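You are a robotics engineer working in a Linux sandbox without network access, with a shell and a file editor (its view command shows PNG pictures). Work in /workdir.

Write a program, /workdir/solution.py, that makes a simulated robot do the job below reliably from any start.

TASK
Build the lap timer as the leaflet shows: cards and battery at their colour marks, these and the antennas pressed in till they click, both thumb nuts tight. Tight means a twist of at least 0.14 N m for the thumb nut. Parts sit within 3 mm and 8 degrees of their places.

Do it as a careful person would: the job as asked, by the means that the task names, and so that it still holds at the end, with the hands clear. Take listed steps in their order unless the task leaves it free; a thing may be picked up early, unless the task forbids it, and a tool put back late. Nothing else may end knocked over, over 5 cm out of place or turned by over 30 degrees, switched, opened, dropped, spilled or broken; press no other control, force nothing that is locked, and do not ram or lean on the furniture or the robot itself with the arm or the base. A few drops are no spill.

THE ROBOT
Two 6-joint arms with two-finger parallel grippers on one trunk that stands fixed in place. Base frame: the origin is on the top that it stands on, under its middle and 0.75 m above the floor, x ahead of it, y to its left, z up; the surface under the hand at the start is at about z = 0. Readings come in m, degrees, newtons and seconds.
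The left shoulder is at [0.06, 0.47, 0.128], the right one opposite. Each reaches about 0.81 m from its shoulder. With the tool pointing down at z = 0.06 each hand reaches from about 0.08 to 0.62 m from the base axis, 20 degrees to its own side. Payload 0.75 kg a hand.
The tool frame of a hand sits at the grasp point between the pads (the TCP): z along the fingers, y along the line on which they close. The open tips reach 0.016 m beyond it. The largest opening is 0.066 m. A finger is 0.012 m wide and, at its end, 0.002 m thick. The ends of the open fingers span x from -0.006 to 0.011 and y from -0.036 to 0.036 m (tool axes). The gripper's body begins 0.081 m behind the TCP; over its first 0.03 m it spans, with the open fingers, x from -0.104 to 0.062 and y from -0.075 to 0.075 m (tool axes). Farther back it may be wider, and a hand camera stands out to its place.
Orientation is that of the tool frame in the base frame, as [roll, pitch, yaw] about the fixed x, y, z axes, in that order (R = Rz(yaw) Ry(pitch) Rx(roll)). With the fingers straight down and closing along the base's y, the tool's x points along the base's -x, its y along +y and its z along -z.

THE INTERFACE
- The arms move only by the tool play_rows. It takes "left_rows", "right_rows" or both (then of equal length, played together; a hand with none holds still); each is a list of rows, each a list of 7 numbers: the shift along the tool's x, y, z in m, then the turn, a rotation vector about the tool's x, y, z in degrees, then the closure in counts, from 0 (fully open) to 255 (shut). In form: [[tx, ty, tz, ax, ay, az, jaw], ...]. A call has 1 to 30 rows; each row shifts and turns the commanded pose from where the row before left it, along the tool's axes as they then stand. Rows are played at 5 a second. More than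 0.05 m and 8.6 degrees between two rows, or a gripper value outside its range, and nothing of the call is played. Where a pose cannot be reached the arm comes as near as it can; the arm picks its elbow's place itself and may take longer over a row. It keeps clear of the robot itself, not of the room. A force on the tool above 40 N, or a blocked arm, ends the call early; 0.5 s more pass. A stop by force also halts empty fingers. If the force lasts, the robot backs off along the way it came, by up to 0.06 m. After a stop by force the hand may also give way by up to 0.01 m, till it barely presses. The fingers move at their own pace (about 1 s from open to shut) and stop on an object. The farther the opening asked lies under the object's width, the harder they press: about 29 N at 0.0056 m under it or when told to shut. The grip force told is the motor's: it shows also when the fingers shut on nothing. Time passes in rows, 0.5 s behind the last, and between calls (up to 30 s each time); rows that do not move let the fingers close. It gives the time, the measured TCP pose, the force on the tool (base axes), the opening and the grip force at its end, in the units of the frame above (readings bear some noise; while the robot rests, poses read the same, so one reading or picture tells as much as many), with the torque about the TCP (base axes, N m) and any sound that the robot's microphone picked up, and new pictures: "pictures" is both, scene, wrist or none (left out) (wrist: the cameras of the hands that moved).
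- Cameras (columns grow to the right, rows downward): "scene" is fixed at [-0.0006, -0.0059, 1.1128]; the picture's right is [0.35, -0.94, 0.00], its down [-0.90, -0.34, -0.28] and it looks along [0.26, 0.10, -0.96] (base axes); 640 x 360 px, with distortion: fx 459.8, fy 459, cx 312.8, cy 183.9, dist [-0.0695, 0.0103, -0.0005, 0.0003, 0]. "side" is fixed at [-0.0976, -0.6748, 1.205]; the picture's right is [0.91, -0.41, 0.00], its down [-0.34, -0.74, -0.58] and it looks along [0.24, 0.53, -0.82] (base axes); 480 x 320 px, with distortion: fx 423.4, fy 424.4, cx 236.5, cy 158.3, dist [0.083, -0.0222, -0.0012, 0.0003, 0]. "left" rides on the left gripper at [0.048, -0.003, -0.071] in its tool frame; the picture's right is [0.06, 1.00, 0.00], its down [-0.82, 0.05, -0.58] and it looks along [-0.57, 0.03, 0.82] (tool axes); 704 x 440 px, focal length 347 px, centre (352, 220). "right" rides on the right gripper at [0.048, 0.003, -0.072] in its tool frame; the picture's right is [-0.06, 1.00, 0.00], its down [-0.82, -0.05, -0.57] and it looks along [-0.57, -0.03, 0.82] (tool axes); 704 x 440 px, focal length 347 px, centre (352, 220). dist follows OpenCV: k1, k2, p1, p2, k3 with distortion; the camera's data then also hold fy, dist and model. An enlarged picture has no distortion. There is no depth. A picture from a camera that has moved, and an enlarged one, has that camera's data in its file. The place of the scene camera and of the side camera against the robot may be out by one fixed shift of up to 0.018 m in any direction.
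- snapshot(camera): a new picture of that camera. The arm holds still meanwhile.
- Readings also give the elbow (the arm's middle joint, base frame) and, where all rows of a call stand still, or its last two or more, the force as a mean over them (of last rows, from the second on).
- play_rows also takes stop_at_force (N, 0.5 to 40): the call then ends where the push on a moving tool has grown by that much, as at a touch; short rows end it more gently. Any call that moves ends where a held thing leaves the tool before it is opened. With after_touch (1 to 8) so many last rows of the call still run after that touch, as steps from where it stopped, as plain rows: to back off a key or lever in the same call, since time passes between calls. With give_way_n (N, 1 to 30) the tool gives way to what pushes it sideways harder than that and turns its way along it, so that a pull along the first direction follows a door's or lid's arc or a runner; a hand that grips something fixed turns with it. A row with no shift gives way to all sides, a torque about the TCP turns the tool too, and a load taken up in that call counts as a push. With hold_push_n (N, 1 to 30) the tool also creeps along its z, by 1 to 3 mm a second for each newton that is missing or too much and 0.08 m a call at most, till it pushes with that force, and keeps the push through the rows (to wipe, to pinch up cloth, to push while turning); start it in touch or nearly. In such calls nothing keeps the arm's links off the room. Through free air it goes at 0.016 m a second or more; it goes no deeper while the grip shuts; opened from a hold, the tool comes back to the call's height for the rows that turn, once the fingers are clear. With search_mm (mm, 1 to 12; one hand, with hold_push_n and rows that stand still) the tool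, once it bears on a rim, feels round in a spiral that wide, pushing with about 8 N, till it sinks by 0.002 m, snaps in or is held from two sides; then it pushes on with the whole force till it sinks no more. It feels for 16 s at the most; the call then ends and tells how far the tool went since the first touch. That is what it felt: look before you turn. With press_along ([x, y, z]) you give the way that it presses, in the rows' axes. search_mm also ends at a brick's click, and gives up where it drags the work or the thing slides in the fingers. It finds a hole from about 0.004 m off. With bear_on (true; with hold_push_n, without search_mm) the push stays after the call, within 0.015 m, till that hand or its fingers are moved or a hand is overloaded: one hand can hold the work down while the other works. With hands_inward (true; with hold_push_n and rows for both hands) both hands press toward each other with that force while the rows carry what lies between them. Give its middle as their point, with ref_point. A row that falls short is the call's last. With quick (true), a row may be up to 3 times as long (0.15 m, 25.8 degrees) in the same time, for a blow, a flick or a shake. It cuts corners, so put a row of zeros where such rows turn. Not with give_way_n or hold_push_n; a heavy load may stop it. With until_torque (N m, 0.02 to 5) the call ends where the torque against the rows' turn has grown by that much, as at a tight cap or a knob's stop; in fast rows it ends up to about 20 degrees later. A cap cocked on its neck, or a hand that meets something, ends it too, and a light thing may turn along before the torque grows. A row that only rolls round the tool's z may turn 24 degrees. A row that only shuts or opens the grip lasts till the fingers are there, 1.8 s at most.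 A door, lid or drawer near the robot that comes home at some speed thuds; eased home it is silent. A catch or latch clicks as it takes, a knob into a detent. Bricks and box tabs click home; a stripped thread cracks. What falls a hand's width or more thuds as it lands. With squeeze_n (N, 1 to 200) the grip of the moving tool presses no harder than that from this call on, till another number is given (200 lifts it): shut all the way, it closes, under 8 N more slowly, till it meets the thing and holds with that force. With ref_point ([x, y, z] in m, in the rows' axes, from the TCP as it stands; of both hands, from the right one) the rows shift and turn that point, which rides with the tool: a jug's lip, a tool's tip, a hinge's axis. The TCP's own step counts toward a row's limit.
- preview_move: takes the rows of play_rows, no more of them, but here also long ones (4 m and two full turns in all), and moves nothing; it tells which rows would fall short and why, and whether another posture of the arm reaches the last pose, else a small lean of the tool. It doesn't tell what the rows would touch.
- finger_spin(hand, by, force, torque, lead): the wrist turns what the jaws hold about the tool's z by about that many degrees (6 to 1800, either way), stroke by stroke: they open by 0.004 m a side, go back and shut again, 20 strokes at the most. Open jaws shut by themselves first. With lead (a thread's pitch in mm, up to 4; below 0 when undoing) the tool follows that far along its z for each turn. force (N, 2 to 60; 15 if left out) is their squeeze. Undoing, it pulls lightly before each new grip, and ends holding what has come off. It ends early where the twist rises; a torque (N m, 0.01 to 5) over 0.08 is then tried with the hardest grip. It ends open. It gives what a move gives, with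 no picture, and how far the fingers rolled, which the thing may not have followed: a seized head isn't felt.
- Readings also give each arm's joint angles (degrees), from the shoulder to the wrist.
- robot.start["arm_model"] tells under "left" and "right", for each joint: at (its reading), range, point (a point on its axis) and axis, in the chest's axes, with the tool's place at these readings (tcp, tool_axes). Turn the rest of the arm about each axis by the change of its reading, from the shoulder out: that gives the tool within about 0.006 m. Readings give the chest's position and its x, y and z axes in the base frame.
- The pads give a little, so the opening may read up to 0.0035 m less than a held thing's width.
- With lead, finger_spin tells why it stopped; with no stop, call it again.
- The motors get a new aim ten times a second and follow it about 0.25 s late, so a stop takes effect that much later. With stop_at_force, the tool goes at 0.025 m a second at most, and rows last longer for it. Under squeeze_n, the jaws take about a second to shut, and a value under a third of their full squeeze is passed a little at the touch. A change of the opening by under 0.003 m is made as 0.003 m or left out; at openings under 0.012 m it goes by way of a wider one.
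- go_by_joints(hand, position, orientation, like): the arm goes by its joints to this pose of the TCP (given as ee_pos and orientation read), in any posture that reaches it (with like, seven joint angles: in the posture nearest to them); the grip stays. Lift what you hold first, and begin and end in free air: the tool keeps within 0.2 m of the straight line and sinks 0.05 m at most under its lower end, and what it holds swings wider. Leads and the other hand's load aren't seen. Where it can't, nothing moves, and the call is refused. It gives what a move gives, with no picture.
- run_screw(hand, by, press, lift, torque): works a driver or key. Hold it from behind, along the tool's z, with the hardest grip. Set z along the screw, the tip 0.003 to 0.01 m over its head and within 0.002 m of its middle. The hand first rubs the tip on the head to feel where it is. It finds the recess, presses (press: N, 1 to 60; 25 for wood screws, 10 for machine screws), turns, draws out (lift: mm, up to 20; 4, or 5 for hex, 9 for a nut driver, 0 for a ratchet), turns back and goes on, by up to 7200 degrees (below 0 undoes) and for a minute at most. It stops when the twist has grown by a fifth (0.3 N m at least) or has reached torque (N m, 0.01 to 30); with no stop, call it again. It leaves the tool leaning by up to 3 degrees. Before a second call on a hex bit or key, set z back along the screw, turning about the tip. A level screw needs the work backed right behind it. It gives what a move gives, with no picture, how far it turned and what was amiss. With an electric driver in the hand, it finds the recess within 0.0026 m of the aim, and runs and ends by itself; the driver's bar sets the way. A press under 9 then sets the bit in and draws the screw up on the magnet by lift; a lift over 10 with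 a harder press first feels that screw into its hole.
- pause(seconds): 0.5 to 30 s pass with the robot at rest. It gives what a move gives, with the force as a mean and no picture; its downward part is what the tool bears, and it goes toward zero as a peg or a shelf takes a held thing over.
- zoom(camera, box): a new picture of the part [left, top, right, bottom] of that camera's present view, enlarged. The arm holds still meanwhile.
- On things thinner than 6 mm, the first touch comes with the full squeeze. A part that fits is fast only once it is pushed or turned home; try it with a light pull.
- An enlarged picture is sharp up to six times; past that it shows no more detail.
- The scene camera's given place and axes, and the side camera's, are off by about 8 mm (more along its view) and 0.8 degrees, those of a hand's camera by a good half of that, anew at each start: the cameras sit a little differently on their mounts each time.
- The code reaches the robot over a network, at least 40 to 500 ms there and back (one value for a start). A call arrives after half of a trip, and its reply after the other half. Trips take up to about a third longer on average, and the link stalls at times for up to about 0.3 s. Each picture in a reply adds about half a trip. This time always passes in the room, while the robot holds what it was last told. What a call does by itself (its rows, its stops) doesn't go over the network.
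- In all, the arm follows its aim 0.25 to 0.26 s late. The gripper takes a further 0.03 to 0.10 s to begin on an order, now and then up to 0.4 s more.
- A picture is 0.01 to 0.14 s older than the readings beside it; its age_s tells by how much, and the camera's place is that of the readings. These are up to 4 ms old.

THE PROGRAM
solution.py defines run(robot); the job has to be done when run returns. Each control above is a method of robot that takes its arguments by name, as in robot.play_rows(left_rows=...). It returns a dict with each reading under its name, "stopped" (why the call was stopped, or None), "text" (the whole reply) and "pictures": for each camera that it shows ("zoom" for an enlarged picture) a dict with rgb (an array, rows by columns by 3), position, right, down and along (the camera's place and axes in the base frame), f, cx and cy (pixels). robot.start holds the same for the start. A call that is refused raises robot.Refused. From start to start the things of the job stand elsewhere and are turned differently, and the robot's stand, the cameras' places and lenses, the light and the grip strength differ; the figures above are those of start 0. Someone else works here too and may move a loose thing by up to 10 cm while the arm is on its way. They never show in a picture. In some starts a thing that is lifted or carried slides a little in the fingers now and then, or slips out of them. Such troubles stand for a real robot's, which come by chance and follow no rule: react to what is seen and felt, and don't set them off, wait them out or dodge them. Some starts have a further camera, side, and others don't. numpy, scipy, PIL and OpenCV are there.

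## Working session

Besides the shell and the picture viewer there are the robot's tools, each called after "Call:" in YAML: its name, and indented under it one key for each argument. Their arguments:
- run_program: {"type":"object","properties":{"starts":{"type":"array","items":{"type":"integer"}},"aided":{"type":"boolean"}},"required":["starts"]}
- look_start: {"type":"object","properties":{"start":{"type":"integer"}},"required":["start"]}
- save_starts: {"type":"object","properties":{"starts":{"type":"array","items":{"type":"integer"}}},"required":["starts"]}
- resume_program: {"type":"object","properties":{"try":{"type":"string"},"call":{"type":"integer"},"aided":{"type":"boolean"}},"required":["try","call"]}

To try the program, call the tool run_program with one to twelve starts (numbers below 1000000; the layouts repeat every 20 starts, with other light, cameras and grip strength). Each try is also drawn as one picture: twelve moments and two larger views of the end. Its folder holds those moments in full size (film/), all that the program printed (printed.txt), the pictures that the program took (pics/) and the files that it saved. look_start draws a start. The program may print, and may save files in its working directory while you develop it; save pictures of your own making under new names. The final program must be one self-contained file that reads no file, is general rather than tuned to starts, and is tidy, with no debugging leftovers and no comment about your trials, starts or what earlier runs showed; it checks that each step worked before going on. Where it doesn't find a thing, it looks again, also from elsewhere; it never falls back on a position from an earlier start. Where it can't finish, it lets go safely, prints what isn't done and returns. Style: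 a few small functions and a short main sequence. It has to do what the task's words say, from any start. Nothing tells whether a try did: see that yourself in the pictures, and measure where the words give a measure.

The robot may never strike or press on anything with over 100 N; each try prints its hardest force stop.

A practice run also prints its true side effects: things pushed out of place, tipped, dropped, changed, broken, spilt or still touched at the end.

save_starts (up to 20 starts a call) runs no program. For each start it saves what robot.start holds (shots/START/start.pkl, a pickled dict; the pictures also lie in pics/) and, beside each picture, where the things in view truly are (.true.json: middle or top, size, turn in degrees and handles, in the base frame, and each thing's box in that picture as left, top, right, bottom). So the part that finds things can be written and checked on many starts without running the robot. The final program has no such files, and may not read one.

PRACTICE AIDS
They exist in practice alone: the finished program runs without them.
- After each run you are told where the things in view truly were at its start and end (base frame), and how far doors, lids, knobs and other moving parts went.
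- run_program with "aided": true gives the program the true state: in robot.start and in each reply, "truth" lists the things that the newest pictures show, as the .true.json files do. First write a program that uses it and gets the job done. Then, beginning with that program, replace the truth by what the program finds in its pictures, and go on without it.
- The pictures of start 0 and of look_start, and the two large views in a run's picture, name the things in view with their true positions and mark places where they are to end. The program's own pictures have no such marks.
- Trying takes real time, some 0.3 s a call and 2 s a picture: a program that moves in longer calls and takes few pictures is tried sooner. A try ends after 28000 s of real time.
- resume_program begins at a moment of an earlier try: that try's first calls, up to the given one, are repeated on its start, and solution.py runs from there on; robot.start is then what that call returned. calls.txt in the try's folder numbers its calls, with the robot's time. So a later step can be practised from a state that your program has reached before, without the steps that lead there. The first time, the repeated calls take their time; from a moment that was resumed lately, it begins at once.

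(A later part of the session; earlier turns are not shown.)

```bash
cd /workdir && cat src/1_*.py src/2_*.py
```

```text
"""Builds the lap timer: cards, battery, cover, thumb nuts and antennas, in the leaflet's order."""
import functools
import itertools

import cv2
import numpy as np
from numpy.linalg import inv, norm
from scipy.ndimage import gaussian_filter1d
from scipy.spatial import ConvexHull
from scipy.spatial.transform import Rotation

MM, DEG = 1e-3, np.pi / 180
UP = np.array([0, 0, 1.0])


class Failed(Exception):
    """A step did not work; the text says what was seen or felt."""


# ---------------------------------------------------------------- geometry

def frame(axes=np.eye(3), origin=(0, 0, 0)):
    T = np.eye(4)
    T[:3, :3], T[:3, 3] = axes, origin
    return T


def shift(x=0, y=0, z=0):
    return frame(origin=(x, y, z))


def turn(axis, angle):
    """Rotation about "x", "y" or "z"; an array of angles gives an array of frames."""
    i, j = {"x": (1, 2), "y": (2, 0), "z": (0, 1)}[axis]
    T = np.tile(np.eye(4), np.shape(angle) + (1, 1))
    T[..., i, i] = T[..., j, j] = np.cos(angle)
    T[..., j, i], T[..., i, j] = np.sin(angle), -np.sin(angle)
    return T


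def apply(T, points):
    return np.asarray(points, float) @ T[:3, :3].T + T[:3, 3]


def to_vec(T):
    return np.r_[T[:3, 3], Rotation.from_matrix(T[:3, :3]).as_rotvec()]


def from_vec(v):
    return frame(Rotation.from_rotvec(v[3:]).as_matrix(), v[:3])


def heading_of(T):
    return np.arctan2(T[1, 0], T[0, 0])


def unit(v):
    return v / (norm(v, axis=-1, keepdims=True) + 1e-12)


def ramp(x, low, high):
    return np.clip((x - low) / (high - low), 0, 1)


def spread(mm, degrees):
    """Covariance of a pose from its standard deviations along and about its own axes."""
    return np.diag(np.r_[np.full(3, MM) * mm, np.full(3, DEG) * degrees] ** 2)


def jacobian(function, x, step=1e-6):
    """How the frame function(x) moves, in its own axes, with each entry of x."""
    back = inv(function(x))
    moves = np.array([back @ function(x + d) for d in step * np.eye(len(x))])
    return np.c_[moves[:, :3, 3], moves[:, 2, 1], moves[:, 0, 2], moves[:, 1, 0]].T / step


# ---------------------------------------------------------------- kinematics

UPPER_ARM, FOREARM, HAND = np.array([0.06, 0, 0.3]), 0.3, 0.1997
TOOL_AXES, DOWN = frame([[0, 0, 1], [0, 1, 0], [-1, 0, 0]]), turn("y", np.pi)
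JOINT_LOW = np.array([-150, -90, 24, -165, 15, -168]) * DEG
JOINT_HIGH = np.array([150, 65, 165, 165, 120, 168]) * DEG


def links(mirror, q):
    """Frames of elbow, wrist and tool, from the shoulder; mirror is -1 for the left arm and 1 for the right."""
    q = np.moveaxis(q, -1, 0)
    elbow = turn("z", mirror * q[0]) @ turn("y", q[1]) @ shift(*UPPER_ARM)
    wrist = elbow @ turn("y", q[2] - np.pi / 2) @ turn("x", mirror * q[3]) @ shift(FOREARM)
    return elbow, wrist, wrist @ turn("y", q[4]) @ turn("x", mirror * q[5]) @ shift(HAND) @ TOOL_AXES


def joints_for(mirror, T):
    """Joint angles with the elbow up and the wrist bent down; NaN where T is out of reach."""
    wrist = T[..., :3, 3] - HAND * T[..., :3, 2]
    span, upper, crank = norm(wrist, axis=-1), norm(UPPER_ARM), np.arctan2(UPPER_ARM[0], UPPER_ARM[2])
    with np.errstate(invalid="ignore"):
        lean = np.arccos(wrist[..., 2] / span) - np.arccos((upper**2 + span**2 - FOREARM**2) / (2 * upper * span))
        bend = np.arccos((span**2 - upper**2 - FOREARM**2) / (2 * upper * FOREARM))
    heading = np.arctan2(wrist[..., 1], wrist[..., 0])
    R = turn("y", np.pi / 2 - lean - bend) @ turn("z", -heading) @ T @ TOOL_AXES.T
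    return np.stack([mirror * heading, lean - crank, bend + crank,
                     mirror * np.arctan2(R[..., 1, 0], -R[..., 2, 0]), np.arccos(R[..., 0, 0].clip(-1, 1)),
                     mirror * np.arctan2(R[..., 0, 1], R[..., 0, 2])], -1)


def in_range(q):
    return ((q >= JOINT_LOW) & (q <= JOINT_HIGH)).all(-1)
# ---------------------------------------------------------------- shapes (given in mm)

class Solid:
    """A convex body. With a colour, its outline is looked for in pictures."""

    def __init__(self, corners, colour=None):
        hull = ConvexHull(np.asarray(corners, float) * MM)
        self.corners, self.colour = hull.points[hull.vertices], colour
        self.planes = np.unique(hull.equations.round(6), axis=0)

    def placed(self, T):
        return Solid(apply(T, self.corners) / MM, self.colour)

    def hides(self, eye, points, margin):
        """Whether the way from the eye to each point leads through this body."""
        rate = (points - eye) @ self.planes[:, :3].T
        crossing = (margin - self.planes[:, :3] @ eye - self.planes[:, 3]) / np.where(rate == 0, 1e-12, rate)
        return np.where(rate < 0, crossing, 0).max(1) < np.where(rate >= 0, crossing, 1).min(1)


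class Outline:
    """Points on a flat border, the way out of the colour at each, and the way the face looks."""

    def __init__(self, points, outward, colour, facing=UP):
        self.points, self.outward = np.array(points, float) * MM, np.array(outward, float)
        self.colour, self.facing = colour, facing

    def placed(self, T):
        R = T[:3, :3]
        return Outline(apply(T, self.points) / MM, self.outward @ R.T, self.colour, R @ self.facing)

    def inverted(self):
        return Outline(self.points / MM, -self.outward, self.colour, self.facing)


def patch(x, y, z, length, width, colour, step=2.0):
    sides = [(1, 0, length, width), (-1, 0, length, width), (0, 1, width, length), (0, -1, width, length)]
    marks = [([x + i * a / 2 - j * t, y + j * a / 2 + i * t, z], [i, j, 0]) for i, j, a, b in sides
             for t in np.linspace(step / 2 - b / 2, b / 2 - step / 2, max(2, int(b / step)))]
    return Outline(*zip(*marks), colour)


def disc(x, y, z, diameter, colour):
    outward = turn("z", np.arange(24) * np.pi / 12)[:, :3, 0]
    return Outline(outward * diameter / 2 + [x, y, z], outward, colour)


def block(xs, ys, zs, colour=None, rounding=0.0):
    low, high = np.array([xs, ys, zs], float).T
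    signs = np.array(list(itertools.product((-1, 1), repeat=3)))[:, None]
    bulges = unit(np.array(list(itertools.product((0, 1), repeat=3)))[1:])
    return Solid(((low + high) / 2 + signs * ((high - low) / 2 + rounding * (bulges - 1))).reshape(-1, 3), colour)


def lathe(x, y, profile, colour=None):
    """A round body from (diameter, height) pairs."""
    ring = turn("z", np.arange(24) * np.pi / 12)[:, :3, 0]
    return Solid(np.vstack([ring * d / 2 + [x, y, z] for d, z in profile]), colour)


def extent(shape):
    corners = np.vstack([piece.corners if isinstance(piece, Solid) else piece.points for piece in shape])
    return corners.min(0), corners.max(0)


def finger_edges(opening):
    """The straight borders of both fingers as the hand's camera sees them, in tool axes."""
    edges = []
    for side in (1, -1):
        for a, b, outward, count in (((8.3, 0, 16), (-1.6, -0.1, 16), (0, -side, 0), 6),
                                     ((-1.6, -0.1, 16), (-18.4, 4.6, -30), (0, -side, 0), 30),
                                     ((8.5, 2.2, 15), (13.9, 14.2, -12), (1, 0, 0), 20)):
            a, b = (np.array([x, side * (y + opening / 2 / MM), z]) for x, y, z in (a, b))
            across = unit(np.cross(b - a, [48, 0, -71] - a))
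            across *= np.sign(across @ outward)
            facing = unit(np.cross(b - a, across))
            facing *= np.sign(facing @ ([48, 0, -71] - a))
            edges.append(Outline(np.linspace(a, b, count + 2)[1:-1], [across] * count, "dark", facing))
    return edges


def finger_bodies(side):
    wedge = [(8.4, 0, 16), (-1.6, 0, 16), (8.4, 2, 16), (-1.6, 2, 16), (-31, 8, -64), (24, 8, -64), (-31, 37, -64),
             (24, 37, -64)]
    return [Solid(np.multiply(wedge, [1, side, 1])), block((-31, 27.5), sorted((11 * side, 50 * side)), (-64, -46))]


def hand_balls(opening):
    """Balls (x, y, z, radius) that fill the hand, in tool axes."""
    balls = [(52, 0, -80, 27), (0, 0, -145, 48), (0, 0, -200, 48),
             *((x, y, -101, 25) for x in (-15, 15) for y in (-55, -18, 18, 55)),
             *((x, y, -104, 29) for x in (-50, -82) for y in (-10, 10))]
    for back, side in itertools.product((0.015, 0.07, 0.15, 0.25, 0.38, 0.54, 0.74, 1), (1, -1)):
        radius = 1 + 13.5 * back
        balls += [(x, side * (opening / 2 / MM + 8 * back + radius), 16 - 80 * back, radius)
                  for x in np.linspace(radius - 1.6 - 29.4 * back, 8.4 + 15.6 * back - radius, 3)]
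    return np.array(balls) * MM


def box_balls(low, high):
    """Points spread through a box, as balls of no size."""
    steps = [np.linspace(a, b, 2 + int((b - a) / (25 * MM))) for a, b in zip(low, high)]
    return np.array(list(itertools.product(*steps, [0])))


def carry(T, balls):
    """Balls at one pose or at each of an array of poses."""
    centres = balls[:, :3] @ np.swapaxes(T[..., :3, :3], -1, -2) + T[..., None, :3, 3]
    return np.concatenate([centres, np.broadcast_to(balls[:, 3:], centres.shape[:-1] + (1,))], -1)


def gap_between(balls, others):
    distance = norm(balls[..., None, :3] - others[..., None, :, :3], axis=-1)
    return (distance - balls[..., None, 3] - others[..., None, :, 3]).min((-1, -2))


FINGERS = {side: finger_bodies(side) for side in (1, -1)}
PAD, OPEN = np.array([3.4, 0, 9]) * MM, 66 * MM
```

```bash
cd /workdir && cat src/3_*.py src/4_*.py
```

```text
# ---------------------------------------------------------------- vision

HUES = {"red": (3, 12), "orange": (24, 11), "yellow": (52, 12), "blue": (220, 22), "purple": (278, 25),
        "brass": (39, 14), "tan": (37, 12), "green": (125, 40)}


def likeness(rgb, colour, lenient=True):
    """How well each pixel fits a named colour, from 0 to 1. Leniently, brass may glare and black have a cast."""
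    hsv = cv2.cvtColor(np.ascontiguousarray(rgb, np.float32), cv2.COLOR_RGB2HSV)
    hue, saturation, value = np.moveaxis(hsv, -1, 0)
    if colour == "dark":
        return ramp(value, 0.55, 0.4) * ramp(saturation * value - 0.05 * lenient, 0.11, 0.05)
    if colour == "table":
        return ramp(abs(hue - 118), 60, 48) * ramp(saturation, 0.04, 0.1)
    middle, width = HUES[colour]
    off = abs((hue - middle + 180) % 360 - 180)
    like = ramp(off, width + 6, width - 2) * ramp(saturation, 0.22, 0.38) * ramp(value, 0.15, 0.3)
    if lenient and colour == "brass":
        return np.maximum(like, ramp(value, 0.78, 0.86) * np.maximum(ramp(hue, 70, 62), ramp(saturation, 0.17, 0.13)))
    return like


class View:
    """One picture. Poses of things are given in the camera's axes."""

    def __init__(self, picture):
        self.image = picture["rgb"].astype(np.float32) / 255
        self.focal, self.centre = picture["f"], np.array([picture["cx"], picture["cy"]]) - 0.5
        axes = np.array([picture["right"], picture["down"], picture["along"]]).T
        self.told_pose = frame(Rotation.from_matrix(axes).as_matrix(), picture["position"])
        self.blockers, self.maps = [], {}

    def pixels(self, T, points):
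        seen = apply(T, points)
        return seen[..., :2] / np.maximum(seen[..., 2:], 1e-3) * self.focal + self.centre

    def screen(self, things):
        """Takes note of the poses and shapes of what may hide things."""
        self.blockers = [(inv(T), body, self.pixels(T, body.corners)) for T, shape in things for body in shape
                         if isinstance(body, Solid)]

    def hidden(self, points):
        uv, hidden = self.pixels(np.eye(4), points), np.zeros(len(points), bool)
        for back, body, corners in self.blockers:
            near = ((uv > corners.min(0) - 4) & (uv < corners.max(0) + 4)).all(1)
            if near.any():
                hidden[near] |= body.hides(back[:3, 3], apply(back, points[near]), 0.7 * MM)
        return hidden

    def colour_map(self, colour):
        if colour not in self.maps:
            self.maps[colour] = cv2.GaussianBlur(likeness(cv2.GaussianBlur(self.image, (0, 0), 0.8), colour), (0, 0), 2)
        return self.maps[colour]

    def spots(self, colour, angle):
        """Rays to the middles of the spots of a colour, and their sizes as angles; angle is the size looked for."""
        blurred = cv2.GaussianBlur(self.colour_map(colour), (0, 0), angle * self.focal / 11)
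        for level in (0.15, 0.32):
            _, _, stats, middles = cv2.connectedComponentsWithStats(np.uint8(blurred > level))
            rays = np.c_[(middles[1:] - self.centre) / self.focal, np.ones(len(middles) - 1)]
            yield from zip(rays, np.sqrt(stats[1:, cv2.CC_STAT_AREA]) / self.focal)

    def border(self, part, T):
        """Points on a part's border as seen from here, and the outward way at each in the picture."""
        if isinstance(part, Solid):
            uv = self.pixels(T, part.corners)
            ring = cv2.convexHull(uv.astype(np.float32), returnPoints=False)[:, 0]
            ring = np.r_[ring, ring[0]]
            steps = np.diff(uv[ring], axis=0)
            way = np.r_[0, np.cumsum(norm(steps, axis=1))]
            at = np.linspace(1e-6, way[-1], int(np.clip(way[-1] / 3, 12, 120)), endpoint=False)
            points = np.stack([np.interp(at, way, c) for c in part.corners[ring].T], 1)
            along, outward = steps[np.searchsorted(way, at) - 1], self.pixels(T, points) - uv.mean(0)
        else:
            visible = unit(inv(T)[:3, 3] - part.points) @ part.facing > 0.3
            points, way_out = part.points[visible], part.outward[visible] * 1e-4
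            uv = self.pixels(T, points)
            along = self.pixels(T, points + np.cross(part.facing, way_out)) - uv
            outward = self.pixels(T, points + way_out) - uv
        across = unit(along[:, ::-1] * [1, -1])
        return points, across * np.sign((across * outward).sum(1))[:, None]

    def samples(self, shape, T):
        """The border points of a shape that are in plain view, their outward ways and their colours."""
        parts = [k for k, part in enumerate(shape) if part.colour]
        borders = [self.border(shape[k], T) for k in parts]
        points, across = (np.vstack(a) for a in zip(*borders))
        owner = np.repeat(parts, [len(b[0]) for b in borders])
        uv, eye = self.pixels(T, points), inv(T)[:3, 3]
        free = (uv > 3).all(1) & (uv < np.array(self.image.shape[1::-1]) - 4).all(1) & (apply(T, points)[:, 2] > 0.02)
        for k, part in enumerate(shape):
            if isinstance(part, Solid):
                free &= (owner == k) | ~part.hides(eye, points, -0.2 * MM)
        free &= ~self.hidden(apply(T, points))
        return points[free], across[free], np.array([part.colour or "" for part in shape])[owner[free]]

    def edges(self, uv, across, colours, reach):
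        """For each point, how far out the picture's edge of that colour lies, and how sure that is."""
        t = np.arange(-reach - 4, reach + 4.01, 0.5)
        line, sideways = uv[:, None] + t[:, None] * across[:, None], (across[:, ::-1] * [1, -1])[:, None]
        profile = sum(cv2.remap(self.image, (line + s * sideways).astype(np.float32), None, cv2.INTER_LINEAR,
                                borderMode=cv2.BORDER_REPLICATE) for s in (-1, 0, 1)) / 3
        slope, light_slope = (norm(gaussian_filter1d(p, 1.4, axis=1, order=1), axis=2) for p in (profile, profile**2.6))
        score = (slope >= np.roll(slope, 1, 1)) & (slope > np.roll(slope, -1, 1)) & (abs(t) <= reach)
        score = score * slope / (slope + 0.03) * np.exp(-0.5 * (t / reach) ** 2)
        for colour in set(colours) - {"any"}:
            inside, outside = (likeness(profile[colours == colour], colour, lenient) for lenient in (True, False))
            outside = np.minimum(np.roll(outside, -4, 1), np.roll(outside, -7, 1))
            score[colours == colour] *= np.roll(inside, 4, 1) * (1 - 0.85 * outside)
        rows, best = np.arange(len(uv)), score.argmax(1)
        near = (best[:, None] + np.arange(-2, 3)).clip(1, len(t) - 2)
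        peak = near[rows, light_slope[rows[:, None], near].argmax(1)]
        a, b, c = (light_slope[rows, peak + k] for k in (-1, 0, 1))
        fine = (0.25 * (a - c) / np.minimum(a - 2 * b + c, -1e-9)).clip(-0.4, 0.4)
        return t[peak] + fine, ramp(score[rows, best], 0.1, 0.4)

    def match(self, shape, T, moves=np.zeros((1, 2))):
        """How well the colours fit a pose, for each of some moves across the picture, and the most they could."""
        points, across, colours = self.samples(shape, T)
        uv, score = self.pixels(T, points), np.zeros(len(moves))
        for colour, side in itertools.product(set(colours) - {"any"}, (1, -1)):
            probes = (moves[:, None] + (uv - 3 * side * across)[colours == colour]).astype(np.float32)
            score += side * cv2.remap(self.colour_map(colour), probes, None, cv2.INTER_LINEAR).sum(1)
        return score, (colours != "any").sum()

    def slide(self, shape, T, span):
        """Moves a pose across the picture, by up to span pixels, to where the colours fit best."""
        moves = np.array(list(itertools.product(np.arange(-span, span + 1.0, 3), repeat=2)))
        move = moves[((1 + self.match(shape, T, moves)[0]) * (1 - 0.2 * (moves**2).sum(1) / span**2)).argmax()]
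        return shift(*move * T[2, 3] / self.focal) @ T

    def fit(self, shape, guess, doubt, start=None, reaches=(12, 8, 5, 3, 2, 2)):
        """Lays a shape's borders on the picture's edges; doubt is the covariance of the guess."""
        T, prior = guess if start is None else start, inv(doubt)
        for reach in reaches:
            points, across, colours = self.samples(shape, T)
            if len(points) < 8:
                return Fit(T, doubt, 0, 8)
            uv = self.pixels(T, points)
            offset, sure = self.edges(uv, across, colours, reach)
            goal = uv + offset[:, None] * across
            for scale in np.array([1, 0.5, 0.25, 0.25]) * reach:
                miss, seen = ((goal - self.pixels(T, points)) * across).sum(1), apply(T, points)
                pull = self.focal / seen[:, 2:] * np.c_[across, -(across * seen[:, :2]).sum(1) / seen[:, 2]] @ T[:3, :3]
                J = np.c_[pull, np.cross(points, pull)]
                weight = sure / (1 + (miss / max(scale, 0.7)) ** 2) ** 2 / max(1.5, scale) ** 2
                H = J.T @ (weight[:, None] * J) + prior
                T = T @ from_vec(np.linalg.solve(H, J.T @ (weight * miss) - prior @ to_vec(inv(guess) @ T)))
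        hits = int(((sure > 0.3) & (abs(miss) < 1.3)).sum())
        return Fit(T, inv(H), hits, len(points))

    def noise(self, shape, T):
        """Covariance of a fit's steady errors: blurred edges make a small thing's distance and turn unsure."""
        low, high = extent(shape)
        sizes, distance = np.sort(high - low), norm(T[:3, 3])
        blur = 1.5 * distance / self.focal
        ray = np.r_[T[:3, 3] @ T[:3, :3], 0, 0, 0] * blur / sizes[1]
        return spread(0.3 * blur / MM, blur / sizes[2] / DEG) + np.outer(ray, ray)

    def best_fit(self, shape, guess, doubt):
        """A fit that searches as widely as the guess is doubtful."""
        span = 3 * np.sqrt(np.trace(doubt[:3, :3])) * self.focal / norm(guess[:3, 3])
        fits = [self.fit(shape, guess, doubt, reaches=(8, 5, 3, 2, 2))]
        if span > 12:
            fits += [self.fit(shape, guess, doubt, self.slide(shape, shift(z=depth * MM) @ guess, min(span, 90)),
                              (20, 12, 8, 5, 3, 2, 2)) for depth in (-12, 0, 12)]
        return max(fits, key=lambda fit: fit.hits)


class Fit:
    """A fitted pose, its covariance, and how many of how many border points met an edge."""

    def __init__(self, pose, doubt, hits, count):
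        self.pose, self.doubt, self.hits, self.count, self.share = pose, doubt, hits, count, hits / count
        self.good = hits > 6 + 0.35 * count
# ---------------------------------------------------------------- the parts (origin: middle of the face they sit on)

CARD_SLOTS = {"red": -80, "yellow": -44, "blue": -8, "orange": 28}
SOCKETS, STUDS = (-81, -27, 27, 81), (-112, 112)
PLATE_TOP, BOARD_TOP, HOLDER_TOP, COVER_HEIGHT, STUD_TOP = 16.0, 17.7, 14.0, 39.0, 62.5

BASE = [block((-128, 128), (-56, 56), (0, PLATE_TOP - 0.5)), patch(0, -18, 17.1, 208, 48, "green", 4),
        patch(72, -38, 17.5, 26, 7.6, "red"),
        *(patch(x, y, 17.5, 20, 8.4, colour) for colour, x in CARD_SLOTS.items() for y in (-36.8, 0.8)),
        *(disc(x, 38, 16.3, size, colour) for x in SOCKETS for size, colour in ((14.4, "brass"), (5.8, "dark"))),
        *(lathe(x, -18, [(4.3, PLATE_TOP), (4.3, STUD_TOP)]) for x in STUDS)]

BATTERY = [block((-11, 11), (-12.4, 22), (0.1, 29.9), "dark", 1.7), block((-11, 11), (-22, -12.4), (0, 30), "red", 1.7),
           *(lathe(0, y, [(size, 0), (size, -6), (size - 1.5, -7)], "brass") for y, size in ((-9.5, 4.1), (9.5, 2.6)))]

COVER = [block((-122, 122), (-29, 29), (0, COVER_HEIGHT), "any", 0.5),
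         *(patch(11 * i, 11 * j, 39.1, 11, 11, "dark", 3.5) for i in range(-7, 8) for j in (-1, 0, 1) if (i + j) % 2),
         *(disc(x, 0, 39.1, 6.1, "any") for x in STUDS)]

NUT = [lathe(0, 0, [(18.8, 0), (20, 0.6), (20, 12.4), (18.8, 13)], "brass"), disc(0, 0, 13.1, 6.2, "any")]

ANTENNA = [lathe(0, 0, [(16, 49.3), (18, 50.3), (18, 63.3), (13, 66)], "purple"),
           lathe(0, 0, [(5.8, 10.7), (5.8, 49.3)], "dark"), lathe(0, 0, [(11.5, 0), (11.5, 10.7)], "brass"),
           lathe(0, 0, [(4, -8), (4, 0)])]


LEAFLET = [block((-210, 210), (0, 305), (-40, -1)), patch(0, 154, 0, 420, 302, "table", 8).inverted(),
           disc(-114, 129, 0, 24, "tan"), *(disc(x, 80, 0, 7, "purple") for x in (124, 143, 162, 181))]


def card_shape(colour):
    shields = [patch(-side * 11, 0, 4.55, 14, 22, colour).inverted().placed(turn("y", side * np.pi / 2))
               for side in (1, -1)]
    return [block((-4.05, 4.05), (-16.9, 16.9), (0, 30), colour, 0.9), block((-4.5, 4.5), (-11, 11), (4, 18)),
            block((-1.5, 1.5), (-11, 11), (-7, 0)), *shields]


class Grip:
    """A way to hold a part: the tool's pose in the part's axes, the width between the pads and how poor it is."""

    def __init__(self, tool, width, cost=0.0):
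        self.tool, self.width, self.cost = tool, width, cost
        self.opening = min(width + 16 * MM, OPEN)


def grips(point, headings, angles, width, cost=0.0, shallow=0):
    """Grips with the pads at a point; at heading 0 they close along y, and the angle turns the hand about that line."""
    return [Grip(shift(*np.multiply(point, MM)) @ turn("z", heading * DEG) @ turn("y", (180 + angle) * DEG)
                 @ shift(*-PAD) @ shift(z=-shallow * MM), width * MM, cost) for heading in headings for angle in angles]


class Thing:
    """A shape, the poses in which it can rest, its symmetric turns, and its spot: colour, size, x, y, z."""

    def __init__(self, name, shape, rests, spins, spot):
        self.name, self.shape, self.rests = name, shape, rests
        self.colour, self.spot_size, self.spot = spot[0], spot[1] * MM, np.multiply(spot[2:], MM)
        self.spins = turn("z", np.arange(spins) * 2 * np.pi / spins)
        self.low, self.high = extent(shape)
        self.pose, self.placed = None, False


class Part(Thing):
    """A thing with a seat on the base, which it meets at the height rim, lowered from hover above that."""

    def __init__(self, looks, seat, grips, rim, hover=12, clicks=True, holder=(25, 25)):
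        super().__init__(*looks)
        self.seat, self.rim, self.hover = shift(*np.multiply(seat, MM)), rim * MM, hover * MM
        self.grips, self.clicks, self.holder, self.balls = grips, clicks, holder, box_balls(self.low, self.high)
        self.slack = self.shape is NUT

    def done(self):
        return self.placed and not self.slack


def resting(height, axis="y", angle=0):
    return shift(z=height * MM) @ turn(axis, angle * DEG)


ENDS, FACES = (0, 180), (90, -90)
NEAR_UPRIGHT, ASLANT = (0, 15, -15, 30, -30, 45, -45), (60, -60, 90, -90)


def card(colour):
    ways = (grips((0, 0, 20), ENDS, NEAR_UPRIGHT, 33.8) + grips((0, 0, 20), FACES, NEAR_UPRIGHT + ASLANT, 9, 0.2)
            + grips((0, 0, 15), ENDS, (45, -45) + ASLANT, 33.8, 1, 4))
    looks = colour + " card", card_shape(colour), [resting(HOLDER_TOP), resting(4.5, "y", 90)], 2, (colour, 22, 0, 0, 17)
    return Part(looks, (CARD_SLOTS[colour], -18, BOARD_TOP), ways, 7, holder=(62, 25))


def battery():
    ways = (grips((0, 0, 21), ENDS, NEAR_UPRIGHT, 44, 0.2) + grips((0, 0, 21), FACES, NEAR_UPRIGHT, 22)
            + grips((0, 0, 13), ENDS, ASLANT + (75, -75, 105, -105, 120, -120, 180), 44, 0.5) + grips((0, 0, 13), FACES, ASLANT, 22, 0.5))
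    rests = [resting(HOLDER_TOP), resting(30, "y", 180),
             *(resting(height, axis, angle) for height, axis in ((11, "y"), (22, "x")) for angle in (90, -90))]
    return Part(("battery", BATTERY, rests, 1, ("red", 21, 0, -17, 15)), (72, -18, BOARD_TOP), ways, 7)


def cover():
    ways = [grip for x in (0, 10, -10) for grip in grips((x, 0, 28), ENDS, (0, 15, -15, -30, -45), 58, abs(x) / 20)]
    return Part(("cover", COVER, [resting(0)], 2, ("dark", 58, 0, 0, 39)), (0, -18, PLATE_TOP), ways, 10.5, 38, False)


def nut(number):
    looks = f"thumb nut {number + 1}", NUT, [resting(0), resting(10, "y", 90)], 12, ("brass", 19, 0, 0, 6.5)
    return Part(looks, (STUDS[number], -18, PLATE_TOP + COVER_HEIGHT), grips((0, 0, 10), [0], NEAR_UPRIGHT, 20), 7.5,
                clicks=False)


def antenna(number):
    foot_in_view, foot_hidden = (0, -15, -30, -45, *ASLANT), (15, 30, 45)
    ways = (grips((0, 0, 56.5), [0], foot_in_view, 18) + grips((0, 0, 56.5), [0], foot_hidden, 18, 2)
            + grips((0, 0, 5.3), [0], (90, -90), 11.5, 1, 2))
    looks = f"antenna {number + 1}", ANTENNA, [resting(HOLDER_TOP), resting(5.75, "y", 86.3)], 12, ("purple", 19, 0, 0, 57)
    return Part(looks, (SOCKETS[number], 38, PLATE_TOP), ways, 8)
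```

```bash
cd /workdir && cat src/5_*.py src/6_*.py
```

```text
# ---------------------------------------------------------------- what is known of the robot and the work

class Belief:
    """Kalman filter for the errors of arms and cameras, the base's place and the place of the part in work."""

    ARM = np.r_[[2 * DEG] * 6, [2 * MM] * 3, [0.25 * DEG] * 3, [0.5 * MM] * 3, [8 * MM] * 3, [DEG] * 3]
    SLICES = {"left": slice(0, 21), "right": slice(21, 42), "scene": slice(42, 48), "base": slice(48, 51),
              "part": slice(51, 57)}
    PAD_PLAY = np.array([1, 0, 1, 0, 1, 0])

    def __init__(self):
        self.state = np.zeros(57)
        self.doubt = np.diag(np.r_[self.ARM, self.ARM, [12 * MM] * 3, [0.7 * DEG] * 3, np.zeros(9)] ** 2)
        self.follow(np.eye(4), spread(1, 1))

    def of(self, name):
        return self.state[self.SLICES[name]]

    def base(self):
        return shift(*self.of("base")[:2]) @ turn("z", self.of("base")[2])

    def held(self):
        """The part's pose in the axes of the hand that carries it, or else in the room."""
        return self.before @ from_vec(self.of("part")) @ self.after

    def part(self):
        return self.carrier.pose() @ self.held() if self.carrier else self.held()

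    def loosen(self, name, doubt):
        self.doubt[self.SLICES[name], self.SLICES[name]] += doubt

    def restart(self, name, state, doubt):
        where = self.SLICES[name]
        self.state[where], self.doubt[where], self.doubt[:, where] = state, 0, 0
        self.loosen(name, doubt)

    def follow(self, T, doubt):
        """Takes up a loose part; its errors are reckoned along the room's axes."""
        self.carrier, self.before, self.after = None, shift(*T[:3, 3]), frame(T[:3, :3])
        self.restart("part", 0, doubt)

    def hand_to(self, arm, grip):
        """The pads have shut on the part: they centre it and leave it free only in their own plane."""
        before, after = shift(*PAD), inv(grip.tool @ shift(*PAD))
        pose, J, _ = self.predict(lambda: inv(arm.pose() @ before) @ self.part() @ inv(after))
        change = np.eye(len(self.state))
        change[self.SLICES["part"]] = J * self.PAD_PLAY[:, None]
        self.state[self.SLICES["part"]], self.doubt = to_vec(pose) * self.PAD_PLAY, change @ self.doubt @ change.T
        self.carrier, self.before, self.after = arm, before, after
        self.loosen("part", spread([0.4, 0.15, 0.4], [0.3, 1, 0.3]))

    def predict(self, function):
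        """A pose that depends on the state, its Jacobian and its covariance."""
        kept = self.state

        def at(state):
            self.state = state
            return function()

        J = jacobian(at, kept)
        return at(kept), J, J @ self.doubt @ J.T

    def learn(self, view, shape, function, name=None, jump=None, play=0):
        """Fits a shape whose pose before the camera the function predicts, and tells whether it was seen.

        Where the picture speaks for it, the named part of the state may have jumped, with that covariance."""
        guess, J, doubt = self.predict(function)
        doubt = 1.001 * doubt + view.noise(shape, guess) + play
        fit = view.best_fit(shape, guess, doubt)
        step = to_vec(inv(guess) @ fit.pose)
        surprised = step @ np.linalg.solve(doubt, step) > 20
        if name and (surprised or fit.share < 0.75):
            wider = doubt + J[:, self.SLICES[name]] @ jump @ J[:, self.SLICES[name]].T
            other = view.best_fit(shape, guess, wider)
            if other.good and other.hits > (0.95 if surprised else 1.25) * fit.hits:
                self.loosen(name, jump)
                fit, doubt = other, wider
        if fit.good:
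            gain = self.doubt @ J.T @ inv(doubt)
            self.state = self.state + gain @ to_vec(inv(guess) @ fit.pose)
            self.doubt = self.doubt - gain @ (doubt - fit.doubt) @ gain.T
        return fit.good

    def touch(self, height):
        """The part has been felt to bear at this height; what the cameras got wrong in depth is put right."""
        pose, J, _ = self.predict(self.part)
        row = pose[2, :3] @ J[:3]
        self.state = self.state + self.doubt @ row / (row @ self.doubt @ row + (0.5 * MM) ** 2) * (height - pose[2, 3])


# ---------------------------------------------------------------- arms

FRICTION = np.array([0.3, 0.57, 0.53, 0.17, 0.2, 0.35]) * DEG
SAG = np.array([0, 2.1, 2.0, 3.0, 2.4, 0]) * DEG
STIFFNESS = np.array([80, 250, 235, 43, 68, 10.0])
PARKED = np.array([0, -42, 113, 0, 109, 0]) * DEG


class Arm:
    """One arm. Poses are true ones; q holds the joints as read, aim the joints as commanded."""

    def __init__(self, cell, name):
        self.cell, self.name, self.mirror = cell, name, -1 if name == "left" else 1
        self.shoulder = shift(0.06, -self.mirror * 0.47, 0.128)
        self.read(cell.robot.start)
        self.mount = inv(self.told_pose(self.q)) @ View(cell.robot.start["pictures"][name]).told_pose
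        self.aim, self.jaw = self.q, 0

    def read(self, reply):
        axes = Rotation.from_euler("xyz", reply[self.name + "_orientation"], degrees=True).as_matrix()
        q = joints_for(self.mirror, inv(self.shoulder) @ frame(axes, reply[self.name + "_ee_pos"]))
        rounded = np.delete(reply[self.name + "_joint angles"], 2) * DEG
        self.q = q if abs(q - rounded).max() < DEG else rounded
        self.opening = reply[self.name + "_gripper_width"]

    def told_pose(self, q):
        return self.shoulder @ links(self.mirror, q)[2]

    def pose(self, q=None):
        error = self.cell.belief.of(self.name)
        tool = links(self.mirror, (self.q if q is None else q) + error[:6])[2]
        return self.shoulder @ from_vec(error[6:12]) @ tool @ shift(*error[12:15])

    def solve(self, T):
        error = self.cell.belief.of(self.name)
        return joints_for(self.mirror, inv(self.shoulder @ from_vec(error[6:12])) @ T @ shift(*-error[12:15])) - error[:6]

    def eye(self):
        """The camera's pose in the tool's axes."""
        return self.mount @ from_vec(self.cell.belief.of(self.name)[15:])

    def camera(self):
        return self.pose() @ self.eye()

    def balls(self, q, opening):
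        wrist = links(self.mirror, q)[1]
        forearm = np.array([(-x, 0, 0, 40 * MM) for x in np.linspace(0.06, FOREARM, 5)])
        forearm = carry(self.shoulder @ wrist, forearm)
        return np.concatenate([carry(self.pose(q), hand_balls(opening)), forearm], -2)

    def backed(self, q, distance, way=UP):
        """The joints with the tool moved that way, or else with the arm leant back."""
        T = self.pose(q)
        straight = self.solve(shift(*way * distance) @ T)
        if in_range(straight) and abs(straight - q).max() < 1:
            return straight
        return q - np.eye(6)[1] * distance / max(norm((T - self.shoulder)[:2, 3]), 0.3)

    def levers(self, q, point=(0, 0, 0)):
        """How fast a point of the tool rises with each joint."""
        heights = (self.pose(q + 1e-5 * np.eye(7, 6)) @ np.r_[point, 1])[:, 2]
        return (heights[:6] - heights[6]) / 1e-5

    def aim_for(self, goal, way):
        """The aim at which joints that come this way, dragged by friction and weight, rest at the goal."""
        return goal + FRICTION * np.clip(way / (0.3 * DEG), -1, 1) + SAG * self.levers(goal)

    def check(self, reply):
        if reply["stopped"]:
            self.aim = self.q
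            raise Failed(reply["stopped"])

    def go(self, aim):
        """Goes by the joints, or in rows where that is refused, as close to the other hand."""
        if not np.isfinite(aim).all():
            raise Failed("a pose is out of reach")
        T = self.told_pose(aim)
        try:
            reply = self.cell.call("go_by_joints", hand=self.name, position=T[:3, 3].tolist(),
                                   orientation=Rotation.from_matrix(T[:3, :3]).as_euler("xyz", degrees=True).tolist(),
                                   like=np.insert(aim / DEG, 2, 0).tolist())
        except Failed:
            return self.ease_to(aim)
        self.aim = aim
        self.check(reply)

    def move(self, goal):
        self.go(self.aim_for(goal, goal - self.q))

    def relax(self):
        self.move(self.q)

    def play(self, rows, **options):
        return self.cell.call("play_rows", **{self.name + "_rows": [[*row, self.jaw] for row in rows]}, **options)

    def ease_to(self, aim):
        """Shifts the aim evenly and waits a moment."""
        if not np.isfinite(aim).all():
            raise Failed("a pose is out of reach")
        poses = self.told_pose(np.linspace(self.aim, aim, int(np.clip(abs(aim - self.aim).max() / DEG, 6, 29))))
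        rows = [(to_vec(inv(a) @ b) / [1, 1, 1, DEG, DEG, DEG]).tolist() for a, b in zip(poses, poses[1:])]
        reply = self.play(rows + [[0] * 6] * 2)
        self.aim = aim
        self.check(reply)

    def grip(self, opening, squeeze=200):
        self.jaw = int(np.clip(255 * (1 - opening / OPEN), 0, 255))
        self.play([[0] * 6], squeeze_n=squeeze)


class Approach:
    """Brings the tool to one spot time after time with each joint from the same side, and learns what is amiss."""

    def __init__(self, arm, away):
        self.arm, self.trim, self.landings = arm, np.zeros(6), 0
        self.idle = abs(away) < 0.35 * DEG
        self.side = np.where(self.idle | (away < 0), -1, 1)
        self.away = np.where(self.idle, 0, self.side * np.maximum(abs(away), 0.8 * DEG))

    def aim(self, T):
        return self.arm.aim_for(self.arm.solve(T), -self.side) + self.trim

    def land(self, T):
        arm, start = self.arm, self.arm.solve(T) + self.away
        if norm((arm.pose() - arm.pose(start))[:3, 3]) > 6 * MM:
            arm.move(start)
        arm.move(start + self.idle * self.side * 0.7 * DEG)
        arm.go(np.where(self.idle, self.aim(T), arm.aim))
        arm.go(self.aim(T))

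    def settle(self, T, tolerance, tries=4):
        """Lands till the tool is within the tolerance, which is looser in height; returns the miss."""
        for _ in range(tries):
            self.land(T)
            self.landings += 1
            self.trim += (self.arm.solve(T) - self.arm.q).clip(-DEG / 2, DEG / 2) / min(self.landings + 0.2, 2)
            miss = norm((self.arm.pose() - T)[:3, 3] * [1, 1, 0.6])
            if miss < tolerance:
                break
        return miss

    def press(self, T, point, force):
        """Loads the soft joints so that a point of the tool pushes straight down and nothing pushes sideways."""
        self.arm.ease_to(self.aim(T) - force * self.arm.levers(self.arm.q, point) / STIFFNESS)
# ---------------------------------------------------------------- planning

TRUNK_FOOT = np.array([[0, 0, 28, 57]]) * MM
FIXTURES = [(np.eye(4), (-300, -27, 0), (27, 27, 1000)),
            *((shift(0.06, y), (-65, -65, 0), (65, 65, 160)) for y in (0.47, -0.47)),
            *((shift(y=y), (-900, -200, 0), (900, 200, 150)) for y in (0.82, -0.82))]


class Room:
    """Boxes that the arms and their loads keep clear of."""

    def __init__(self, cell, without):
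        base = cell.belief.base()
        boxes = [*FIXTURES, *cell.holders.values(), (base, (-128, -56, 0), (128, 56, BOARD_TOP))]
        if not cell.cover.placed:
            boxes += [(base @ shift(x * MM, -18 * MM), (-3, -3, 0), (3, 3, STUD_TOP)) for x in STUDS]
        boxes += [(pose, part.low / MM, part.high / MM) for part, pose in cell.known(without)]
        self.boxes = [(inv(T @ shift(*np.add(low, high) * MM / 2)), np.subtract(high, low) * MM / 2)
                      for T, low, high in boxes]

    def gaps(self, balls):
        """The least gap from each set of balls to the table and to each box, box by box."""
        centres, radii = balls[..., :3], balls[..., 3]
        beyond = (abs(apply(back, centres)) - half for back, half in self.boxes)
        return np.array([(centres[..., 2] - radii).min(-1), gap_between(balls, TRUNK_FOOT),
                         *((norm(b.clip(0), axis=-1) + b.max(-1).clip(max=0) - radii).min(-1) for b in beyond)])


def strain(q):
    """The cost of postures: it rises near the joints' limits and is infinite beyond them."""
    margin = np.minimum(q - JOINT_LOW, JOINT_HIGH - q)
    return np.where(in_range(q), (ramp(margin, 12 * DEG, 0) ** 2).sum(-1), np.inf)


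def tucked(q):
    return np.r_[q[0], PARKED[1:5], q[5]]


def load_balls(cell, arm, q):
    """Balls for an arm and for what it carries."""
    balls = arm.balls(q, arm.opening)
    if cell.belief.carrier is not arm:
        return balls
    return np.concatenate([balls, carry(arm.pose(q) @ cell.belief.held(), cell.work.balls)], -2)


def route(cell, arm, goal):
    """The way to the goal, as postures, that is short and keeps well clear."""
    room, start, other = Room(cell, cell.work if cell.belief.carrier else None), arm.q, cell.other(arm)

    def cost(stops):
        q = np.vstack([np.linspace(a, b, 2 + int(abs(b - a).max() / (3 * DEG))) for a, b in zip([start] + stops, stops)])
        balls = load_balls(cell, arm, q)
        gap = np.minimum(room.gaps(balls).min(0), gap_between(balls, other.balls(other.q, other.opening)))
        if gap.min() < min(gap[0], gap[-1], 5 * MM) - 3 * MM:
            return np.inf
        steps = norm(np.diff(balls[..., :3], axis=0), axis=-1).max(1)
        return 0.03 * len(stops) + steps @ (1 + 30 * ramp(gap[1:], 30 * MM, 0) ** 2)

    def at_level(q, level):
        return [arm.backed(q, level - arm.pose(q)[2, 3])] if level > arm.pose(q)[2, 3] + 10 * MM else []

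    in_the_open = [arm.solve(shift(0.25, -arm.mirror * y, 0.19) @ DOWN)[:5] for y in (0.05, 0.25)]
    middles = [[], [tucked(start)], [tucked(goal)], [tucked(start), tucked(goal)],
               *([np.r_[q, start[5]], np.r_[q, goal[5]]] for q in in_the_open)]
    ways = [at_level(start, level) + middle + at_level(goal, level) + [goal] for level in (0, 0.09, 0.13, 0.18)
            for middle in middles]
    costs = [cost(stops) for stops in ways]
    if np.isinf(min(costs)):
        raise Failed("there is no clear way for the arm")
    return ways[np.argmin(costs)]


def viewpoints(cell, arm, point, distance, count):
    """Postures, as unlike each other as may be, in which the hand's camera looks down at a point."""
    round_ = turn("z", np.arange(12) * np.pi / 6)
    slants = (round_[:, None] @ turn("y", np.array([0, 15, 30, 45]) * DEG)).reshape(-1, 1, 4, 4)
    cameras = shift(*point) @ slants @ round_ @ DOWN @ shift(z=-distance)
    q = arm.solve(cameras.reshape(-1, 4, 4) @ inv(arm.eye()))
    q = q[(strain(q) < 0.5) & (abs(q[:, 3]) < 60 * DEG)]
    q = q[Room(cell, None).gaps(arm.balls(q, OPEN)).min(0) > 45 * MM]
    chosen = list(q[np.argsort(arm.pose(q)[:, 2, 2] + (arm.pose(q) @ arm.eye())[:, 2, 2])[:1]])
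    while 0 < len(chosen) < count:
        chosen.append(q[norm((q[:, None] - chosen) * [1, 1, 1, 1, 1, 0.4], axis=2).min(1).argmax()])
    return chosen


class Planner:
    """Chooses hand and grip for a part, and what to do with it once it is held."""

    DETOUR = 3
    MEETINGS = np.array([frame(axes, (x, 0, 0.2)) for x in (0.22, 0.3)
                         for axes in Rotation.random(1500, random_state=0).as_matrix()])

    def __init__(self, cell, part):
        self.cell, self.part, self.room = cell, part, Room(cell, part)
        self.seating = {(arm, grip): self.seating_effort(arm, grip) for arm in cell.arms for grip in part.grips}

    def seating_effort(self, arm, grip):
        seats = self.cell.belief.base() @ self.part.seat @ shift(z=3 * MM) @ self.part.spins
        return self.effort(arm, grip, seats, self.part.rim + self.part.hover + 2 * MM)

    def effort(self, arm, grip, poses, lift=25 * MM):
        """How awkward it is to hold the part at each pose and to lift it straight up from there."""
        T = poses @ grip.tool
        q = arm.solve(np.array([T, shift(z=lift) @ T]))
        cost = (strain(q).mean(0) + (np.arccos(-T[:, 2, 2].clip(-1, 1)) / (45 * DEG)) ** 2 + ramp(T[:, 2, 0], 0, -1)
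                + (norm((T - arm.shoulder)[:, :2, 3], axis=1) / 0.7) ** 2 + grip.cost)
        cost[abs(T[:, 2, 1]) > 0.4] = np.inf
        able = np.isfinite(cost)
        if able.any():
            gaps = self.room.gaps(arm.balls(q[:, able], grip.opening)).min(1)
            cost[able] += np.where(gaps.min(0) > 0, 2 * (ramp(gaps, 10 * MM, 0) ** 2).sum(0), np.inf)
        return cost

    def first_hold(self):
        """The arm, the grip and the part's pose, turned to suit that grip."""
        poses = self.part.pose @ self.part.spins
        efforts = {hold: self.effort(*hold, poses) for hold in self.seating}
        costs = {hold: effort.min() + self.seating[hold].min() for hold, effort in efforts.items()}
        for hold in sorted(efforts, key=lambda hold: efforts[hold].min()):
            if efforts[hold].min() + self.DETOUR < min(costs.values()):
                costs[hold] = efforts[hold].min() + self.onward(*hold)[0]
        best = min(costs, key=costs.get)
        if np.isinf(costs[best]):
            raise Failed(f"no hand can take the {self.part.name} to its place")
        return *best, poses[efforts[best].argmin()]

    def onward(self, arm, grip):
        """The cheapest next step with the part held so: its cost, its action and that action's arguments."""
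        seating = self.seating_effort(arm, grip)
        options = [(seating.min(), insert, (arm, self.part.spins[seating.argmin()]))]
        if seating.min() > self.DETOUR:
            options += self.handovers(arm, grip) if self.part.clicks else self.stopovers(arm, grip)
        return min(options, key=lambda option: option[0])

    def handovers(self, giver, grip):
        taker, options = self.cell.other(giver), []
        for new in sorted(self.part.grips, key=lambda new: self.seating[taker, new].min())[:16]:
            T = inv(grip.tool) @ self.part.spins @ new.tool
            gaps = np.min([gap_between(carry(T @ shift(z=-back), hand_balls(width)), hand_balls(grip.opening))
                           for width, back in ((new.width, 0), (new.opening, 0), (new.opening, 15 * MM))], 0)
            cost = self.DETOUR + self.seating[taker, new].min() + 3 * ramp(gaps.max(), 10 * MM, 0) ** 2
            if gaps.max() > 2 * MM:
                options.append((cost, hand_over, (giver, new, self.part.spins[gaps.argmax()])))
        return options

    def meeting(self, giver, held, tool):
        """The giver's posture for a handover; held is the part in its hand, tool the taker's in the part's axes."""
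        taker = self.cell.other(giver)
        a, b = giver.solve(self.MEETINGS @ inv(held)), taker.solve(self.MEETINGS @ tool)
        cost = strain(a) + strain(b) + strain(taker.solve(self.MEETINGS @ tool @ shift(z=-60 * MM)))
        cost += np.nan_to_num(a[:, 3] ** 2 + b[:, 3] ** 2 + 0.1 * (a[:, 5] ** 2 + b[:, 5] ** 2))
        for k in np.argsort(cost)[:40]:
            if np.isfinite(cost[k]) and self.room.gaps(np.vstack([giver.balls(a[k], OPEN),
                                                                  taker.balls(b[k], OPEN)])).min() > 30 * MM:
                return a[k]
        raise Failed("the hands have no place to meet")

    def spots(self):
        """Free places on the table where the part can stand."""
        grid = np.array([shift(x, y, -self.part.low[2]) for x in np.arange(0.14, 0.5, 0.02)
                         for y in np.arange(-0.3, 0.31, 0.02)])
        poses = (grid[:, None] @ turn("z", np.arange(24) * np.pi / 12)).reshape(-1, 4, 4)
        return poses[self.room.gaps(carry(poses, self.part.balls[self.part.balls[:, 2] == self.part.low[2]]))[1:].min(0)
                     > 15 * MM]

    def from_spots(self):
        holds = sorted(self.seating, key=lambda hold: self.seating[hold].min())[:4]
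        return np.min([self.effort(*hold, self.spots) + self.seating[hold].min() for hold in holds], 0)

    def stopovers(self, arm, grip):
        best = np.argsort(self.from_spots)[:400]
        costs = self.DETOUR + self.effort(arm, grip, self.spots[best]) + self.from_spots[best]
        return [(costs.min(), set_down, (arm, self.spots[best[costs.argmin()]]))] if len(best) else []
```

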